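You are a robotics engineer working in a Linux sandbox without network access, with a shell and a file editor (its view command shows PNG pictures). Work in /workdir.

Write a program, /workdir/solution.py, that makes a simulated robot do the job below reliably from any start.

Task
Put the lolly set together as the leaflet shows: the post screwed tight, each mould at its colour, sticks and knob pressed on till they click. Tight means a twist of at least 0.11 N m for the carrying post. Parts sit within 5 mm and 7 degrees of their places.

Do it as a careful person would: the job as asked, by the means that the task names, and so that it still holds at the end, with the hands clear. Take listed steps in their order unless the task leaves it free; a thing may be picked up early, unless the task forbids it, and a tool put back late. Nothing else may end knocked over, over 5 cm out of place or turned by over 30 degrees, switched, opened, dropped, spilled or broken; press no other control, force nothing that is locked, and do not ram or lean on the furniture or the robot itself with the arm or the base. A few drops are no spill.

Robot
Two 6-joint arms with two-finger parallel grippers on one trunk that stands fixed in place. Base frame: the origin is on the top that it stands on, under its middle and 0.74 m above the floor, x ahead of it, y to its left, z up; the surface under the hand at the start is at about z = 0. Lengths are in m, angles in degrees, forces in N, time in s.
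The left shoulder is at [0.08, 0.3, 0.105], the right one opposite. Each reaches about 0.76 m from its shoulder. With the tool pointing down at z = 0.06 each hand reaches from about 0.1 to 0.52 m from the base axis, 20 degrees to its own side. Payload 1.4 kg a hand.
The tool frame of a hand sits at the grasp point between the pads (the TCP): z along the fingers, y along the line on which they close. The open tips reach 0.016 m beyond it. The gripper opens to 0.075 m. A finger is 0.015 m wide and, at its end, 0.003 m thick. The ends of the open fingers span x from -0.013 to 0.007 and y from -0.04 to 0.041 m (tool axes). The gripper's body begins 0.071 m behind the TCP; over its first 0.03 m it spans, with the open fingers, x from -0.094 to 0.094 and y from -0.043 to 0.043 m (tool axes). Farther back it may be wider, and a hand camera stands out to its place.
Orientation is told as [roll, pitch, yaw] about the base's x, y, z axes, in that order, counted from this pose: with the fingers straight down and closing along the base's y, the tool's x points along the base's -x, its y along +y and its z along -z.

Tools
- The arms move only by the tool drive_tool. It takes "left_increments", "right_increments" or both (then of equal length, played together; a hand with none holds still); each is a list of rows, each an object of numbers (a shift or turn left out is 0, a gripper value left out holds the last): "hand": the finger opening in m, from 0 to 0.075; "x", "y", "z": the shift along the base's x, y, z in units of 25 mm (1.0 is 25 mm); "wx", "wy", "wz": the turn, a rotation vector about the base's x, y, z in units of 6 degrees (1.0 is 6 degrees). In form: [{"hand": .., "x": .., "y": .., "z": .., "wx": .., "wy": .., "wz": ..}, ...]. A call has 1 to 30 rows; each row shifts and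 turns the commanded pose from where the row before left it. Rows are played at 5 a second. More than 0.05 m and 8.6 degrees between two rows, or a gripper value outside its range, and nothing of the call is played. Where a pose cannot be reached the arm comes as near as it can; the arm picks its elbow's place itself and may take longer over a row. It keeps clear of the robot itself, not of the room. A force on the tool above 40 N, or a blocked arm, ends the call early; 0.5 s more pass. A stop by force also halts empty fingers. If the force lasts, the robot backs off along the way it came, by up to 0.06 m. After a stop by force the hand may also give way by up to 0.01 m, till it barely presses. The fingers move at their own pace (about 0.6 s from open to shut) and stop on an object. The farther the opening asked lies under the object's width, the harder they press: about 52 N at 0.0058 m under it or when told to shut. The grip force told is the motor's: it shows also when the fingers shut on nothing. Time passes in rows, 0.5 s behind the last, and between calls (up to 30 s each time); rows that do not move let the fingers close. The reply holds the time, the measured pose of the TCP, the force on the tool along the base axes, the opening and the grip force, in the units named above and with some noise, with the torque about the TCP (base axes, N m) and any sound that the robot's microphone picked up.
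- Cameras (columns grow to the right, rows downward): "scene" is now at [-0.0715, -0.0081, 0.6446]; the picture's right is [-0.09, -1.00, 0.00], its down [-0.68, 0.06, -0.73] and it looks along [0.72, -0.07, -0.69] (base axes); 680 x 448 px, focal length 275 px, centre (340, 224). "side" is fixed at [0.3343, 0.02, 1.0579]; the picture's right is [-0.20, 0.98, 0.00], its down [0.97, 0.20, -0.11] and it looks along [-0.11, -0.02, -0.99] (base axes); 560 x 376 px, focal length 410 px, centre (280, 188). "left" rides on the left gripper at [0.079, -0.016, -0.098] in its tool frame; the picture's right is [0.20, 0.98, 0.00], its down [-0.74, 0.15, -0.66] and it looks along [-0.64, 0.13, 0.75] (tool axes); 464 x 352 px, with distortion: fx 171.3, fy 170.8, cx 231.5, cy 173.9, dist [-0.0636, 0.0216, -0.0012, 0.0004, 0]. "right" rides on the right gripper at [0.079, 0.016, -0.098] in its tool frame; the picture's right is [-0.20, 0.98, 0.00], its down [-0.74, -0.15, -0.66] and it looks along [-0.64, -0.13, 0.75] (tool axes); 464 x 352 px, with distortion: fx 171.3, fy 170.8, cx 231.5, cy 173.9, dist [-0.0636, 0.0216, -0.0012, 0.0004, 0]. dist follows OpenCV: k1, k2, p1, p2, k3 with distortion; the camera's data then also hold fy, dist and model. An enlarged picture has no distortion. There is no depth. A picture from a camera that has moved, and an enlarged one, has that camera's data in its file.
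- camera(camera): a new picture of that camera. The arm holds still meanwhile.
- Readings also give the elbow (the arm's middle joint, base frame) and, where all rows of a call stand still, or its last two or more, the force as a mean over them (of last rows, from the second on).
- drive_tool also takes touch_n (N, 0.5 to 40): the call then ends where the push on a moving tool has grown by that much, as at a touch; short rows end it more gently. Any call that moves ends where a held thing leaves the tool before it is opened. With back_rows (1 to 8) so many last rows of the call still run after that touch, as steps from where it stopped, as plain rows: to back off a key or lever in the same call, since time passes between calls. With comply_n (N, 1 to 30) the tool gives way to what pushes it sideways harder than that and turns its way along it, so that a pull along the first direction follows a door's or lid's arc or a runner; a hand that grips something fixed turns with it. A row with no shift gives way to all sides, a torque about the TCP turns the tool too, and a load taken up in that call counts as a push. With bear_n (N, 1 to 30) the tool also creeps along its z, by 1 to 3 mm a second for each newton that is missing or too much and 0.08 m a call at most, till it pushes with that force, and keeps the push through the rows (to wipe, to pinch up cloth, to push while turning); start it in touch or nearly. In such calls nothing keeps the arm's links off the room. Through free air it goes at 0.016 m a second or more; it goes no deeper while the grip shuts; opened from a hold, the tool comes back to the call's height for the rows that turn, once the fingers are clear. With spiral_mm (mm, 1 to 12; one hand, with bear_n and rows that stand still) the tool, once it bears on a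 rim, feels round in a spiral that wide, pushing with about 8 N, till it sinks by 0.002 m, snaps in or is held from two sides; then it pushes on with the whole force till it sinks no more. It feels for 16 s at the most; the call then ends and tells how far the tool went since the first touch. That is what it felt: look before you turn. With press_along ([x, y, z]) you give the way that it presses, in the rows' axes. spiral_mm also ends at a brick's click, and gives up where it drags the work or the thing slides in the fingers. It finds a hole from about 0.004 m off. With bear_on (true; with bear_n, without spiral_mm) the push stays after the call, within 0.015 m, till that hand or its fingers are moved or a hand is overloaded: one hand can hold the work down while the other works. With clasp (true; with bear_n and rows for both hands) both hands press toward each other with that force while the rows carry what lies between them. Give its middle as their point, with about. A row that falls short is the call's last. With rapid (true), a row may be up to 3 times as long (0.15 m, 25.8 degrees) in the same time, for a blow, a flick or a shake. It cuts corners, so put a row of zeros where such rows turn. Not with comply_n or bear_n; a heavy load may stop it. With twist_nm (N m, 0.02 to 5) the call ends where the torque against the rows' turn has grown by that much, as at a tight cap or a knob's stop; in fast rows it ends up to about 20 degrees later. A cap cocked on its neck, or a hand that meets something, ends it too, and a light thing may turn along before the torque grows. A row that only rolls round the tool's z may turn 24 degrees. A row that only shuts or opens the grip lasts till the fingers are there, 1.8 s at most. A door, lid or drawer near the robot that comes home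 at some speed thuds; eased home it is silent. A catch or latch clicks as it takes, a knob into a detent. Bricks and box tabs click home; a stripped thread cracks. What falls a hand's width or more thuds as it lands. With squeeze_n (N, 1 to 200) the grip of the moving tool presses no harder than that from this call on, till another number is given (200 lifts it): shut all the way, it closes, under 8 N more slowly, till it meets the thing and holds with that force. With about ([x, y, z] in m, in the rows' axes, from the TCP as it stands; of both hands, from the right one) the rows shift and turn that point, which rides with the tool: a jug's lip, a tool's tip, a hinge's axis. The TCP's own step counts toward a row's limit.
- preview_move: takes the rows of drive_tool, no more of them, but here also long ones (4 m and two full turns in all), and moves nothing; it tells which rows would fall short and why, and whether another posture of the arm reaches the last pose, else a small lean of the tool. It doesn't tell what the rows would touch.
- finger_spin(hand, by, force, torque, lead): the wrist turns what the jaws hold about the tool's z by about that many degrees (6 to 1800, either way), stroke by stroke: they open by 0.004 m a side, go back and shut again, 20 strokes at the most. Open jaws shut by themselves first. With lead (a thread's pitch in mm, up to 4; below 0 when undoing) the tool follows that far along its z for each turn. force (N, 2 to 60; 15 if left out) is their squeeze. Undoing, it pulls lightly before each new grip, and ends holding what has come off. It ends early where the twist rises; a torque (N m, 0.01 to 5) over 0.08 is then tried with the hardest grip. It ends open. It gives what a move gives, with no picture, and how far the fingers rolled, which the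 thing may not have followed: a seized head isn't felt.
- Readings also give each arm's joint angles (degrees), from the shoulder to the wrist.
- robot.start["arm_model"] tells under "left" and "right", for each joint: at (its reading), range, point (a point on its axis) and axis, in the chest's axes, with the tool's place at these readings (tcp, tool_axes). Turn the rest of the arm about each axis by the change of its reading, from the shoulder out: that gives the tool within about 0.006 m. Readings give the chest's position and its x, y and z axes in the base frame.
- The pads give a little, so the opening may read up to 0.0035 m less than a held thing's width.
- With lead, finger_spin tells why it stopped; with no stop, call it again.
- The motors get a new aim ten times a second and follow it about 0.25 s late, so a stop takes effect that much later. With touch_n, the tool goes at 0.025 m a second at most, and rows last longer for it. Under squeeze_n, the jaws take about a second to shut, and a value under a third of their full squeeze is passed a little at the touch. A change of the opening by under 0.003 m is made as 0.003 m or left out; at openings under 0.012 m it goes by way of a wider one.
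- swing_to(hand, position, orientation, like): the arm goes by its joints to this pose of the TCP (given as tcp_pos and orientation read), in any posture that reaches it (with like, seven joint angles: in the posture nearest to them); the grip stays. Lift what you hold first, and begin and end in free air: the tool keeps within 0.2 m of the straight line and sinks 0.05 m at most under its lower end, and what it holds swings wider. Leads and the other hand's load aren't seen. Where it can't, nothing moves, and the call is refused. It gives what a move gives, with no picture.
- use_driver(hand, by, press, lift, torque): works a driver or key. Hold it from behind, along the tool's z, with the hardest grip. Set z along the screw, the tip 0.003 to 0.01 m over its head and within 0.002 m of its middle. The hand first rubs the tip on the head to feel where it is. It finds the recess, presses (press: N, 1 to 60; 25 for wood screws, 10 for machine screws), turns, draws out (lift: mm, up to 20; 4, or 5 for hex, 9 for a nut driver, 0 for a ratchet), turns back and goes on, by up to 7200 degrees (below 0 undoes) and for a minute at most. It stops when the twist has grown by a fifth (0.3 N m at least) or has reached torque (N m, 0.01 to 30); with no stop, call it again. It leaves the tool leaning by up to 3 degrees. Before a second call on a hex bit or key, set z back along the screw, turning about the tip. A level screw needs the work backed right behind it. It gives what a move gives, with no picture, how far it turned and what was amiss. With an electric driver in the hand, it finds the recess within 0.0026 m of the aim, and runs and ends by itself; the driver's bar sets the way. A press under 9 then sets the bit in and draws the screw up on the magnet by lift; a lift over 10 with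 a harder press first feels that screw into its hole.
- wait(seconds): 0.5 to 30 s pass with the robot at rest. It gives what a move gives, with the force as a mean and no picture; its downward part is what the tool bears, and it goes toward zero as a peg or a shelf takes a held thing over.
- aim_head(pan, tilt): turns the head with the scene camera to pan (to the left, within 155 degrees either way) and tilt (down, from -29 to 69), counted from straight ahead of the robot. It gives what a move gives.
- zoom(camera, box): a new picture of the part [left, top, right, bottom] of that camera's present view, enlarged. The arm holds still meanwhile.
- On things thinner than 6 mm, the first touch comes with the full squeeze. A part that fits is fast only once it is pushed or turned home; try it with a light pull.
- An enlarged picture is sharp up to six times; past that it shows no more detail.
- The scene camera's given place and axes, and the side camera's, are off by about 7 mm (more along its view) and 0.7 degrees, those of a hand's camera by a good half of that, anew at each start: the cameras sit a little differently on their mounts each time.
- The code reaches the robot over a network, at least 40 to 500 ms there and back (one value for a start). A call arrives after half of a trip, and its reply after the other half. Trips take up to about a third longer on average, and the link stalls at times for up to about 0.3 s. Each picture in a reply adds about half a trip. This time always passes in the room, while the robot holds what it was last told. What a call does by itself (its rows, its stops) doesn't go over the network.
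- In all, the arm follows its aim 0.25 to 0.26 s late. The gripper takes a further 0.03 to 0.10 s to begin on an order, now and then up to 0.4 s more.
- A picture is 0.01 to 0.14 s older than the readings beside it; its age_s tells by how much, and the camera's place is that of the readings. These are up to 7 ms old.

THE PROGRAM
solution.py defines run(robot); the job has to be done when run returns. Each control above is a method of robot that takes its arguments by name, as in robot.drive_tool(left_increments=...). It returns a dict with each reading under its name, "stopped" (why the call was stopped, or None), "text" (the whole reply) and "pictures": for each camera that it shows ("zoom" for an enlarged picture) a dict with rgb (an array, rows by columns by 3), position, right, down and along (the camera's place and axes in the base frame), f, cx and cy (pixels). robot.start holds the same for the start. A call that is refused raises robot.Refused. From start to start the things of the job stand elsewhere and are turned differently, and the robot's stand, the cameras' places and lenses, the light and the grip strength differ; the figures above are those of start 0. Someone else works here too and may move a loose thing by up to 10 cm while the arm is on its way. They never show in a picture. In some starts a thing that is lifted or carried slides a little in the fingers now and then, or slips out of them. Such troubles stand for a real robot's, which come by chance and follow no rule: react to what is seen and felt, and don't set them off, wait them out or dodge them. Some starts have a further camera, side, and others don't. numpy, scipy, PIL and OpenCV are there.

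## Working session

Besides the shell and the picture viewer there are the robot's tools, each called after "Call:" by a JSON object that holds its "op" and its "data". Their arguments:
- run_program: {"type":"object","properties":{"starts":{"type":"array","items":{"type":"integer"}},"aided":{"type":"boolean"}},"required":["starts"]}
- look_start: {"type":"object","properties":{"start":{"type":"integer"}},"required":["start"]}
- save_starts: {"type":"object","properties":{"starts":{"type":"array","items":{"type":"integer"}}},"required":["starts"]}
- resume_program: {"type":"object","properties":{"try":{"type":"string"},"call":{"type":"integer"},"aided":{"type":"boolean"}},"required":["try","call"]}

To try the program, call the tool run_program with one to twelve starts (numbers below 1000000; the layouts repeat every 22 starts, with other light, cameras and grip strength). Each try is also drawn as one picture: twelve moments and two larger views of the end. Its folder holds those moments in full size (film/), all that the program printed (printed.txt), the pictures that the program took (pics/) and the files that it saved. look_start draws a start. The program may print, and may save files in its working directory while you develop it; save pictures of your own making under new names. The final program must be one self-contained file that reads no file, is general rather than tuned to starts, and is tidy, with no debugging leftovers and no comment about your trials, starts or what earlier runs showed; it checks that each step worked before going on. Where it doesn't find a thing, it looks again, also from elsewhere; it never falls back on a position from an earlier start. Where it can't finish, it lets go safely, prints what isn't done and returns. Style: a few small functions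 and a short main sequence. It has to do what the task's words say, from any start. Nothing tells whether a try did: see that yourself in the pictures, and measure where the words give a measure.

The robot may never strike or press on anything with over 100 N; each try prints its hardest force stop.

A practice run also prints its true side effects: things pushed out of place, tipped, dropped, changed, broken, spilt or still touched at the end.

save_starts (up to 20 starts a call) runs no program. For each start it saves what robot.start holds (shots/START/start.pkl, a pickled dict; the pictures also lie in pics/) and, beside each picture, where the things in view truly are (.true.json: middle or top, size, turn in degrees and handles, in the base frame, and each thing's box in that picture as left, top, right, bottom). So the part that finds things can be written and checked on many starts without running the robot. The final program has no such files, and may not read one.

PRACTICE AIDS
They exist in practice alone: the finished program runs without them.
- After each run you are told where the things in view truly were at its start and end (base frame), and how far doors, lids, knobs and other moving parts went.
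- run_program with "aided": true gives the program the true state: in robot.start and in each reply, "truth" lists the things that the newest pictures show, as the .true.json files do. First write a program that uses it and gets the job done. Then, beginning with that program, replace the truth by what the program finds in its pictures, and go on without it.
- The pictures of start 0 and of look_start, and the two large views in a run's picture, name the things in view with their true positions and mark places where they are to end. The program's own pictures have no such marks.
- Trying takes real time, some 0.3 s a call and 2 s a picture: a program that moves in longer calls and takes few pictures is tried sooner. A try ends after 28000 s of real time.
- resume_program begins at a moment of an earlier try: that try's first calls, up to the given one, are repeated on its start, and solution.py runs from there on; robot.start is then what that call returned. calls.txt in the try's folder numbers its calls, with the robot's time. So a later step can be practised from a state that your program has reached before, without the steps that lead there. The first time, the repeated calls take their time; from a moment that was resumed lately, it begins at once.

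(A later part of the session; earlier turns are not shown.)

```bash
cd /workdir && cat src/plan.py src/skills.py
```

```text
# ---------------------------------------------------------------- choosing grips and places


@functools.lru_cache(maxsize=None)
def both_openings(side, width):
    return thinned(np.vstack([hand_points(side, width), hand_points(side, width + PLAY)]), 0.002)


def rate(room, tool, width, lift, push=0, spare=1):
    """What it costs to come down on a pose, work the fingers, push and go up again; None if it cannot be done.

    With spare, room is kept for things to turn out a little differently."""
    arm, postures, gap = room.arm, [], 0.012
    hand = both_openings(arm.side, round(width, 4))
    for height in (0, lift, lift / 4, lift / 2):
        postures.append(arm.solve(raised(tool, height), 2 + 4 * spare))
        if postures[-1] is None:
            return None
    if push and margin(postures[0] + push * arm.levers(postures[0]) * GIVE) < 1 + 2 * spare:
        return None
    for q in postures:
        gap = room.clearance(q, hand, gap)
        if gap < 0.001 + 0.0025 * spare:
            return None
    cramp = 0.025 - min(elbow_room(q, hand[::3]) for q in postures[:2])
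    if cramp > 0.03 - 0.005 * spare:
        return None
    stretch = max(0, 60 - min(q[2] for q in postures))
    return ((0.012 - gap) * 150 + max(0, 15 - min(map(margin, postures))) / 12 + (postures[0][4] / 60) ** 2
            + (stretch / 18) ** 2 + (max(0, cramp) / 0.012) ** 2)


def best_hold(room, kind, grip, at, skew=None, **manner):
    """Cost and pose, in the part's frame, of the best way to use a grip on a part at a pose; None if there is none.

    A part that lies loose may be met askew: it turns to the fingers as they close."""
    found = []
    for hold in grip.tools:
        tool = at @ hold
        if skew is not None:
            tool = stepped(tool @ shift(z=0.008), np.r_[0, 0, 0, np.radians(skew)]) @ shift(z=-0.008)
        cost = rate(room, tool, grip.width, kind.lift_at(at), **manner) if abs(tool[2, 1]) < 0.5 else None
        if cost is not None and (skew is None or kind.shape.distance(
                apply(inv(at) @ tool, hand_points("left", grip.width + PLAY))).min() > 0.001):
            found.append((cost + (0 if skew is None else np.linalg.norm(skew) / 30), inv(at) @ tool))
    return min(found, key=lambda item: item[0], default=None)


def pressing(kind, grip):
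    """The push that a grip is to give at the seat: none if it is too flat for that."""
    return kind.push if most_push(grip.tools[0]) >= max(kind.push, 16) else 0


Option = collections.namedtuple("Option", "cost arm grip hold")


def options(cell, name, at, things, seat=False):
    """All ways to hold a part at a pose, the cheapest first."""
    kind, found = kind_of(name), []
    turned = [UP * turn_ for turn_ in (-12, 12, -24, 24)]
    leaning = [UP * turn_ + at[:3, 0] * lean for turn_ in range(-24, 25, 12) for lean in (-28, -18, 18, 28)]
    for skews in [[None], turned, leaning] if tilt_of(at) > 30 else [[None]]:
        for arm in cell.arms:
            room = Room(arm, things, [name])
            for grip, skew in itertools.product(kind.grips, skews):
                best = best_hold(room, kind, grip, at, skew, push=pressing(kind, grip) * seat)
                found += [Option(grip.cost + best[0] + cell.whim(), arm, grip, best[1])] if best else []
        if any(option.cost < 9 for option in found):
            break
    return sorted(found, key=lambda option: option.cost)


def fastening_options(cell, name, things):
    kind = kind_of(name)
    return [option for option in options(cell, name, seat_of(name, things), things, seat=True)
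            if pressing(kind, option.grip) == kind.push]


def best_match(choices, name, at, things, seat=False, spare=1):
    """The cheapest of the ways to hold a part that also serves at another pose, with the cost of both; or None."""
    kind, best = kind_of(name), None
    rooms = {arm: Room(arm, things, [name]) for arm in {option.arm for option in choices}}
    for option in choices:
        if best and option.cost >= best.cost:
            break
        there = best_hold(rooms[option.arm], kind, option.grip, at, push=pressing(kind, option.grip) * seat, spare=spare)
        if there and (not best or option.cost + there[0] < best.cost):
            best = option._replace(cost=option.cost + there[0])
    return best


def to_seat(cell, name, choices, things):
    """The same for the part's seat, where a flat grip calls for a second one to fasten it."""
    best = best_match(choices, name, seat_of(name, things), things, seat=True)
    if best and pressing(kind_of(name), best.grip) < kind_of(name).push:
        return next((best._replace(cost=best.cost + second.cost) for second in fastening_options(cell, name, things)), None)
    return best


def free_spots(cell, name, things):
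    """Spots on the table that have room for a part, the handiest first."""
    room = Room(cell.arms[0], things, [name])
    spots = sorted(itertools.product(np.arange(0.14, 0.44, 0.04), np.arange(-0.28, 0.29, 0.04)),
                   key=lambda spot: np.hypot(spot[0] - 0.24, (abs(spot[1]) - 0.06) / 2))
    patch = np.vstack([ring(radius, 0.012) for radius in (0.02, 0.045, 0.07)])
    return [spot for spot in spots if room.gap(patch + (*spot, 0), 0.013) >= 0.013]


def centred_on(spot, shape, at):
    return shift(*(spot - apply(at, shape.centre)[:2])) @ at


def waystations(cell, name, things):
    """Poses at which a part can be set down on its way: free slots of its rack and free spots on the table."""
    kind = kind_of(name)
    lying = [centred_on(spot, kind.shape, yaw @ rest) for spot in free_spots(cell, name, things)[:10]
             for rest in kind.rests[:1 + (kind.shape is MOULD)]
             for yaw in YAWS[:None if tilt_of(rest) else len(YAWS) // kind.copies:2]]
    return lying + cell.slots(name) if kind.shape is MOULD else cell.slots(name) + lying


Detour = collections.namedtuple("Detour", "cost at option")


def detours(cell, name, choices, things, **manner):
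    """The waystations that one of the ways to hold a part serves, and from which it can go on to its seat."""
    onward = options(cell, name, seat_of(name, things), things, seat=True)
    for at in waystations(cell, name, things) if onward else []:
        option = best_match(choices, name, at, things, **manner)
        then = option and best_match(onward, name, at, things)
        if then:
            yield Detour(option.cost + then.cost + cell.whim(), at, option)


def best_detour(cell, name, choices, **manner):
    """The cheapest of the first few of these, or else a new waystation at which there are many ways to hold the part."""
    found = list(itertools.islice(detours(cell, name, choices, cell.things, **manner), 6))
    if not found:
        places = [at for at in waystations(cell, name, cell.things) if np.abs(at - cell.things[name]).max() > 0.03]
        served = [(at, best_match(choices, name, at, cell.things, **manner)) for at in places]
        served = [(at, option) for at, option in served if option]
        found = [Detour(cell.whim() - np.log1p(len(options(cell, name, at, cell.things))), at, option)
                 for at, option in served[::len(served) // 8 + 1]]
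    if not found:
        raise Trouble("there is no way to take the %s anywhere" % name)
    return min(found, key=lambda detour: detour.cost)

# ---------------------------------------------------------------- where to carry the stand

CARRY_LIFT = 0.016


class Floor:
    """The poses, on a grid about its present one, that the stand can be carried to just above the table."""

    def __init__(self, cell):
        stand = cell.things["stand"]
        axes = [np.r_[np.arange(now, low, -0.01)[:0:-1], np.arange(now, max(high, now + 0.001), 0.01)]
                for now, low, high in ((stand[0, 3], 0.13, 0.42), (stand[1, 3], -0.2, 0.2))]
        self.nodes = np.stack(np.meshgrid(*axes, yaw_of(stand) + np.arange(0, 360, 7.5), indexing="ij"), -1)
        index = np.arange(self.nodes.size // 3).reshape(self.nodes.shape[:3])
        self.nodes = self.nodes.reshape(-1, 3)
        self.gaps, start = self.measure(cell), self.nearest(stand)
        toll = np.where(self.gaps < min(0.004, self.gaps[start]), np.inf, 1 + 30 * np.clip(1 - self.gaps / 0.025, 0, 1) ** 3)
        links = []
        for step in itertools.product((0, 1, -1), repeat=3):
            ends = np.roll(np.pad(index, ((1, 1), (1, 1), (0, 0)), constant_values=-1), step, (0, 1, 2))[1:-1, 1:-1]
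            a, b = index[ends >= 0], ends[ends >= 0]
            links.append(np.c_[np.linalg.norm(step) * (toll[a] + toll[b] - 1 + 1e-9) if any(step) else toll[a], a, b])
        links = np.vstack(links)
        links = links[np.isfinite(links[:, 0])]
        graph = coo_matrix((links[:, 0], links[:, 1:].T.astype(int)), (index.size, index.size))
        self.costs, self.before = dijkstra(graph, indices=start, return_predecessors=True)

    def measure(self, cell):
        """The gap between the stand and all else at each pose."""
        bodies = [(SHAPES[name], at) for name, at in cell.things.items() if name not in ["stand"] + cell.seated]
        bodies += [(POLE, np.eye(4)), (LEAFLET, np.eye(4))] + [(FOOT, arm.foot) for arm in cell.arms]
        free = np.ones((600, 600), np.uint8)
        for shape, at in bodies:
            for piece in shape.pieces:
                cv2.fillConvexPoly(free, cv2.convexHull(np.round(apply(at, piece)[:, :2] * 500 + (150, 300)).astype(np.int32)), 0)
        room = cv2.distanceTransform(free, cv2.DIST_L2, cv2.DIST_MASK_PRECISE) / 500
        corners = oblong(0.22, 0.14, 0)
        outline = np.vstack([corners] + [along(a, b, 0.01) for a, b in zip(corners, np.roll(corners, 1, 0))]) @ (1, 1j, 0)
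        points = (self.nodes[:, :2] @ (1, 1j))[:, None] + np.exp(1j * np.radians(self.nodes[:, 2:])) * outline
        return room[np.round(points.imag * 500 + 300).astype(int), np.round(points.real * 500 + 150).astype(int)].min(1)

    def pose(self, node):
        return shift(*self.nodes[node, :2]) @ turn("z", self.nodes[node, 2])

    def distances(self, at):
        return np.hypot(np.linalg.norm(self.nodes[:, :2] - at[:2, 3], axis=1), wrap(self.nodes[:, 2] - yaw_of(at)) / 750)

    def nearest(self, at):
        return int(np.argmin(self.distances(at)))

    def path(self, goal):
        nodes = [int(np.argmin(self.distances(goal) + np.where(np.isfinite(self.costs), 0, 9)))]
        while self.before[nodes[0]] >= 0:
            nodes.insert(0, self.before[nodes[0]])
        return [self.pose(node) for node in nodes]

    def stations(self, arm, side, count):
        """Poses, not too alike, at which a long side of the stand faces the arm at a handy distance."""
        to_arm = (arm.base[:2, 3] - self.nodes[:, :2]) @ (1, 1j)
        askew = wrap(np.degrees(np.angle(to_arm)) - self.nodes[:, 2] - 90 * side)
        scores = ((askew / 40) ** 2 + ((np.abs(to_arm) - 0.39) / 0.08) ** 2 + self.costs / 200
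                  + np.clip(1 - self.gaps / 0.025, 0, 1))
        while count and np.isfinite(scores.min()):
            at = self.pose(np.argmin(scores))
            scores[self.distances(at) < 0.035] = np.inf
            count -= 1
            yield at


def stays_clear(option, at, stand):
    """Whether the hand that holds a part at a pose keeps out of the stand and all that it may carry."""
    points = apply(inv(stand) @ at @ option.hold, both_openings(option.arm.side, option.grip.width))
    return not (np.abs(points) < (0.115, 0.075, 0.14)).all(1).any()


def part_cost(cell, name, choices, things, bound):
    """What it costs to bring a part to its seat, if need be by a waystation, as far as that is less than the bound."""
    best = to_seat(cell, name, choices, things)
    if best:
        return best.cost
    seconds = fastening_options(cell, name, things) if choices and bound > 9 else []
    cost = min((option.cost + (9 if option.arm is choices[0].arm else 17) for option in seconds), default=50)
    if cost < min(50, bound) and tilt_of(things[name]) > 30 and not next(detours(cell, name, choices, things), None):
        return cost + 25
    return cost


def step_cost(cell, picks, stand, bound):
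    """What it costs to put the parts on if the stand is at a pose, as far as that is less than the bound."""
    things, total = cell.with_stand_at(stand), 0.0
    for name, choices in picks.items():
        choices = [option for option in choices if stays_clear(option, things[name], stand)]
        total += part_cost(cell, name, choices, things, bound - total)
        things[name] = seat_of(name, things)
        if total >= bound:
            break
    return total


def best_station(cell, names):
    """Where the stand is best for putting on these parts of one row; None if that is where it is."""
    things = {name: at for name, at in cell.things.items() if name not in ["stand"] + cell.seated}
    picks = {name: options(cell, name, things.pop(name), things) for name in names}
    best, bound = None, step_cost(cell, picks, cell.things["stand"], np.inf) - 3
    if bound > 1.5 * len(names):
        floor, side = Floor(cell), np.sign(seat_on_stand(names[0])[1, 3])
        arms = sorted(cell.arms, key=lambda arm: sum(np.linalg.norm((cell.things[name] - arm.base)[:2, 3]) for name in names))
        for at in itertools.chain(floor.stations(arms[0], side, 10), floor.stations(arms[1], side, 3)):
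            cost = step_cost(cell, picks, at, bound)
            if cost < bound:
                best, bound = at, cost - 0.3
    return best


def longest_stroke(cell, path):
    """The way to hold the knob in which an arm can carry the stand farthest along a path, and the poses up to there."""
    knob, best = seat_on_stand("knob"), (0, 0, None)
    for arm in cell.arms:
        room = cell.room(arm, "knob")
        for grip in [grip for grip in KINDS["knob"].grips if grip.cost < 0.7]:
            for hold in grip.tools:
                count, least = 0, 20
                for at in path:
                    postures = [arm.solve(raised(at @ knob @ hold, height), 7) for height in (0, KINDS["knob"].lift)]
                    if any(q is None for q in postures):
                        break
                    count, least = count + 1, min(least, *map(margin, postures))
                merit = (count - round(2 * cell.whim()), least / 10 - grip.cost)
                if merit > best[:2] and rate(room, path[0] @ knob @ hold, grip.width, KINDS["knob"].lift) is not None:
                    best = merit + (Option(0, arm, grip, hold), path[:count])
    if best[0] < 2:
        raise Trouble("no arm can carry the stand on")
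    return best[2:]

# ---------------------------------------------------------------- handling the parts

HOPS = np.vstack([np.zeros(3), ring(0.002, 0, 6)[[0, 3, 1, 4, 2, 5]], ring(0.004, 0, 2)])


def glimpse(cell, arm, name, slack, search=0.008):
    """Look with a hand's camera where a thing exactly is, and note that. False if it should show and does not."""
    at, shape = cell.things[name], SHAPES[name]
    view, pivot = arm.look(apply(at, shape.corners), 0.25 if name in SEATS else 0.03), pose(apply(at, shape.centre))
    found = first_good(fit_thing(cell, view, name, pivot @ turn("z", yaw) @ inv(pivot) @ at, slack, search)
                       for yaw in (0, -7, 7, -14, 14) if abs(yaw) <= 3 * slack[5])
    if not found.hidden() and found.share >= 0.45:
        cell.place(name, found.at)
    return found.hidden() or found.share >= 0.45


def sight(cell, arm, name, slack, search=0.008):
    if not glimpse(cell, arm, name, slack, search):
        cell.doubt(name)
        raise Trouble("the %s is not where it was" % name)


def sight_held(cell, arm):
    """Look how the part lies in the fingers. False if that cannot be made out."""
    name, tool = arm.holds, arm.tool()
    view = arm.look(apply(tool @ arm.held, SHAPES[name].corners), 0.25)
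    found = first_good(fit_thing(cell, view, name, tool @ turn("y", lean) @ arm.held, (3, 0.5, 3, 0.7, 4, 0.7), search, tool)
                       for search in (0.004, 0.015) for lean in (0, -10, 10, -22, 22, -40, 40))
    if not found.hidden() and found.share >= 0.45:
        arm.held = inv(tool) @ found.at
    return found.hidden() or found.share >= 0.45


def hover(cell, arm, tool):
    travel(cell, arm, arm.need(tool))
    arm.settle(tool, 0.003)


def hover_with(cell, arm, at):
    """Bring the held part above a pose, and see that it is still in its place in the fingers."""
    hover(cell, arm, raised(at, kind_of(arm.holds).lift_at(at)) @ inv(arm.held))
    if not sight_held(cell, arm):
        raise Trouble("the %s has shifted in the fingers" % arm.holds)


def take(cell, name, option):
    """Come down on a part and close the fingers on it."""
    arm, grip, lift = option.arm, option.grip, cell.lift_of(name)

    def tool(height):
        return raised(cell.things[name] @ option.hold, height)

    arm.grip(min(arm.width(), grip.width + PLAY))
    hover(cell, arm, tool(lift))
    arm.grip(grip.width + PLAY)
    sight(cell, arm, name, (5, 5, 1.5, 1.5, 1.5, 6), 0.012)
    arm.slide(tool(lift), shake=1)
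    arm.slide(tool(0), shake=0.8)
    glimpse(cell, arm, name, (1.5, 1.5, 1, 0.5, 0.5, 2), 0.004)
    arm.settle(tool(0), 0.0015)
    arm.grip(0)
    if abs(arm.width() - grip.width + 0.001) > 0.004:
        raise Trouble("the fingers missed the %s" % name)
    arm.holds, arm.span, arm.clicked = name, grip.width, False
    arm.held = inv(min(grip.tools, key=lambda hold: np.abs(hold - option.hold).sum()))


def lift_out(cell, arm):
    """Lift the part that the fingers have closed on; one that lies is first drawn clear of what stands close by."""
    tool, lift = arm.tool(arm.aim), cell.lift_of(arm.holds)
    if tilt_of(cell.things[arm.holds]) > 30:
        room, load = cell.room(arm), carried(arm)

        def freedom(step):
            postures = [arm.solve(pose(step) @ raised(tool, height)) for height in (0.01, lift / 2, lift)]
            return -1 if any(q is None for q in postures) else min(room.clearance(q, load, 0.005) for q in postures)

        tool = pose(max(np.vstack([np.zeros(3), ring(0.005, 0, 8), ring(0.01, 0, 8)]), key=freedom)) @ tool
        arm.slide(raised(tool, 0.005), pace=0.003, shake=0.5)
    arm.slide(raised(tool, lift), shake=0.7, push=0)
    arm.settle(raised(tool, lift), 0.004)


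def let_go(cell, arm):
    """Open the fingers, rise off the part and look at it."""
    arm.play([arm.joints()] * 3, push=0)
    name, tool = arm.holds, arm.tool()
    cell.things[name], arm.holds = tool @ arm.held, None
    arm.grip(arm.span + PLAY)
    above = raised(tool, cell.lift_of(name))
    arm.slide(above, shake=0.5)
    arm.settle(above, 0.004)
    sight(cell, arm, name, (3, 3, 2, 3, 3, 4))


def held_option(arm):
    """The grip in which an arm holds its part, as it has turned out."""
    return Option(0, arm, Grip(inv(arm.held), kind_of(arm.holds).copies, arm.span, 0), inv(arm.held))


def turn_for(cell, arm, at, push=0):
    """Choose which way round the held part goes to a pose. False if the arm cannot bring it there."""
    best = best_hold(cell.room(arm), kind_of(arm.holds), held_option(arm).grip, at, push=push, spare=0)
    if best:
        arm.held = inv(best[1])
    return bool(best)


def sink(arm, tool, push):
    """Let the tool down toward a pose in short steps, for as long as it follows."""
    before = np.inf
    while before - arm.above(tool) > 0.002 and not arm.clicked:
        before = arm.above(tool)
        arm.slide(raised(tool, max(before - 0.007, 0)), pace=0.002, shake=0.7, push=push)


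def lower(arm, at, entry, loose):
    """Lower the held part from straight above to a pose, and try a little beside wherever it stops on a rim.

    Gives the tool's pose for the part to be all the way down."""
    aim = at @ inv(arm.held)
    outward = turn("z", np.degrees(np.arctan2(*(aim - arm.base)[1::-1, 3])))
    arm.slide(raised(aim, kind_of(arm.holds).lift_at(at)), shake=1)
    for hop in HOPS:
        tool = pose(apply(outward, hop)) @ aim
        arm.slide(raised(tool, entry + 0.007), shake=1)
        arm.settle(raised(tool, entry + 0.007), 0.0008)
        sink(arm, tool, 0)
        sink(arm, tool, 2.5)
        if arm.above(tool) < loose or arm.clicked:
            return tool
        arm.slide(raised(arm.tool(), 0.004), push=0)
    raise Trouble("the %s does not come down where it should" % arm.holds)


def set_down(cell, arm):
    """Put the held part down at a waystation, to be taken in another grip."""
    kind = kind_of(arm.holds)
    at = best_detour(cell, arm.holds, [held_option(arm)], spare=0).at
    turn_for(cell, arm, at)
    hover_with(cell, arm, at)
    in_rack = tilt_of(at) < 30 and at[2, 3] > 0.002
    if in_rack:
        rack = cell.things[kind.rack]
        sight(cell, arm, kind.rack, (3, 3, 1, 0.2, 0.2, 1.5), 0.005)
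        at = cell.things[kind.rack] @ inv(rack) @ at
    lower(arm, at, kind.entry if in_rack else 0.005, 0.008)
    let_go(cell, arm)


def lay_aside(cell, arm):
    """Let a part whose place in the fingers is unknown down on the table by feel, to be found anew."""
    room, name = cell.room(arm), arm.holds
    tools = [shift(*spot, 0.022) @ turn("z", np.degrees(np.arctan2(*(spot - arm.base[:2, 3])[::-1]))) @ turn("y", -30) @ DOWN
             for spot in free_spots(cell, name, cell.things)]
    tool = next((tool for tool in tools if rate(room, tool, arm.span, 0.1) is not None), None)
    if tool is None:
        raise Trouble("there is no room to lay the %s aside" % name)
    hover(cell, arm, raised(tool, 0.1))
    sink(arm, tool, 0)
    cell.things[name], arm.holds = arm.tool() @ arm.held, None
    cell.doubt(name)
    arm.grip(arm.span + 2 * PLAY)
    arm.slide(raised(tool, 0.1), shake=0.5)


def press_home(arm, tool):
    """Push straight down toward a pose, harder wherever it goes no deeper, till the held part clicks."""
    force, most = 8, most_push(tool)
    while not arm.clicked and force < most + 4:
        before = arm.above(tool)
        if before < -0.012:
            raise Trouble("the %s has gone past its seat" % arm.holds)
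        arm.press(raised(tool, before), min(force, most))
        force += 4 * (before - arm.above(tool) < 0.003)
    return arm.clicked


def insert(cell, arm):
    """Bring the held part over its seat, aim by eye, lower it in and, if the grip allows, press it home."""
    name, kind = arm.holds, kind_of(arm.holds)
    host = SEATS[name][0]
    hover_with(cell, arm, seat_of(name, cell.things))
    sight(cell, arm, host, {"stand": (4, 4, 1, 0.2, 0.2, 2), "post": (2, 2, 0.2, 0.2, 0.2, 4)}.get(host, (2, 2, 0.3, 1, 1, 2)))
    tool = lower(arm, seat_of(name, cell.things), kind.entry, max(kind.loose, kind.entry / 2))
    cell.note_seated(name, not kind.push or name != "post" and press_home(arm, tool))
    let_go(cell, arm)
    if not cell.at_seat(name):
        raise Trouble("the %s has not stayed in its seat" % name)


def stroke_range(cell, arm, turned):
    """From and to which angles the hand can turn about the post; they lie a whole number of its flats apart."""
    def reach(sign):
        angles = itertools.takewhile(lambda a: rate(cell.room(arm), turned(a), arm.span, 0, KINDS["post"].push) is not None,
                                     range(15 * sign, 76 * sign, 15 * sign))
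        return ([0] + list(angles))[-1]

    high, low = reach(1), reach(-1)
    length = min((high - low) // 45 * 45, 90)
    if not length:
        raise Trouble("there is no room to turn the post")
    end = 15 * ((high + low - length) // 30)
    return end + length, end


def screw_tight(cell, arm):
    """Turn the post clockwise, stroke by stroke, till the twist is well above what is asked."""
    axis, tool, angle, twists = pose(cell.things["post"][:3, 3]), arm.tool(arm.aim), 0, [0]

    def turned(degrees):
        return axis @ turn("z", degrees) @ inv(axis) @ tool

    start, end = stroke_range(cell, arm, turned)
    for _ in range(1800 // (start - end)):
        arm.slide(turned(angle), shake=0.6, push=KINDS["post"].push)
        while angle > end:
            angle = max(end, angle - (22.5 if twists[-1] < 0.14 else 4))
            arm.follow([turned(angle + 1), turned(angle)], pace=0.012)
            twists.append(arm.reply[arm.side + "_moment"][2])
            if min(twists[-2:]) > 0.28 or min(twists[-6:]) > 0.2:
                return True
        arm.play([arm.aim] * 3, push=0)
        tool = raised(tool, min(0, arm.tool()[2, 3] - tool[2, 3]) / 2)
        arm.grip(arm.span + PLAY)
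        arm.follow([turned(a) for a in range(end + 15, start + 1, 15)], pace=0.02)
        angle = start
        arm.settle(turned(angle), 0.0025)
        arm.grip(0)
        if abs(arm.width() - arm.span) > 0.004:
            raise Trouble("the fingers missed the post")
    return False


def fasten(cell, name):
    """Take hold of a part that stands loose in its seat, and screw or press it home."""
    option = next(iter(fastening_options(cell, name, cell.things)), None)
    if option is None:
        raise Trouble("no hand can get at the %s to fasten it" % name)
    arm = option.arm
    take(cell, name, option)
    home = raised(arm.tool(), (seat_of(name, cell.things) - cell.things[name])[2, 3])
    fast = screw_tight(cell, arm) if name == "post" else press_home(arm, home)
    cell.tries[name] += 1
    if not fast and name != "post" and cell.tries[name] > 1 and arm.above(home) < 0.003:
        print("The %s is all the way down under the full push, though no click was heard." % name)
        fast = True
    cell.note_seated(name, fast)
    let_go(cell, arm)
    sight(cell, arm, "stand", (6, 6, 1, 0.2, 0.2, 6), 0.015)


def carry_along(cell, arm, handle, poses):
    """Lift the stand, take it through the poses and set it down. False if it does not come down to the table."""
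    try:
        arm.slide(raised(poses[0] @ handle, CARRY_LIFT), pace=0.002, shake=0.6, push=-2.5)
        arm.follow([raised(at @ handle, CARRY_LIFT) for at in poses[1:]], pace=0.008, shake=0.5)
    finally:
        cell.place("stand", flat(arm.tool(arm.aim) @ inv(handle)))
        arm.slide(cell.things["stand"] @ handle, pace=0.003, shake=0.5, push=0)
    return arm.above(cell.things["stand"] @ handle) < 0.005


def carry_stand(cell, goal):
    """Carry the stand by its knob to a pose, just above the table, in as many strokes as it takes."""
    for _ in range(6):
        cell.place("stand", cell.things["stand"])
        path = Floor(cell).path(goal)
        if len(path) < 3:
            return
        option, poses = longest_stroke(cell, path)
        arm = option.arm
        take(cell, "knob", option)
        handle = inv(poses[0]) @ arm.tool(arm.aim)
        if not carry_along(cell, arm, handle, poses):
            carry_along(cell, arm, handle, poses[::-1])
            raise Trouble("something is in the stand's way")
        let_go(cell, arm)
        sight(cell, arm, "stand", (6, 6, 1, 0.2, 0.2, 5), 0.015)
```

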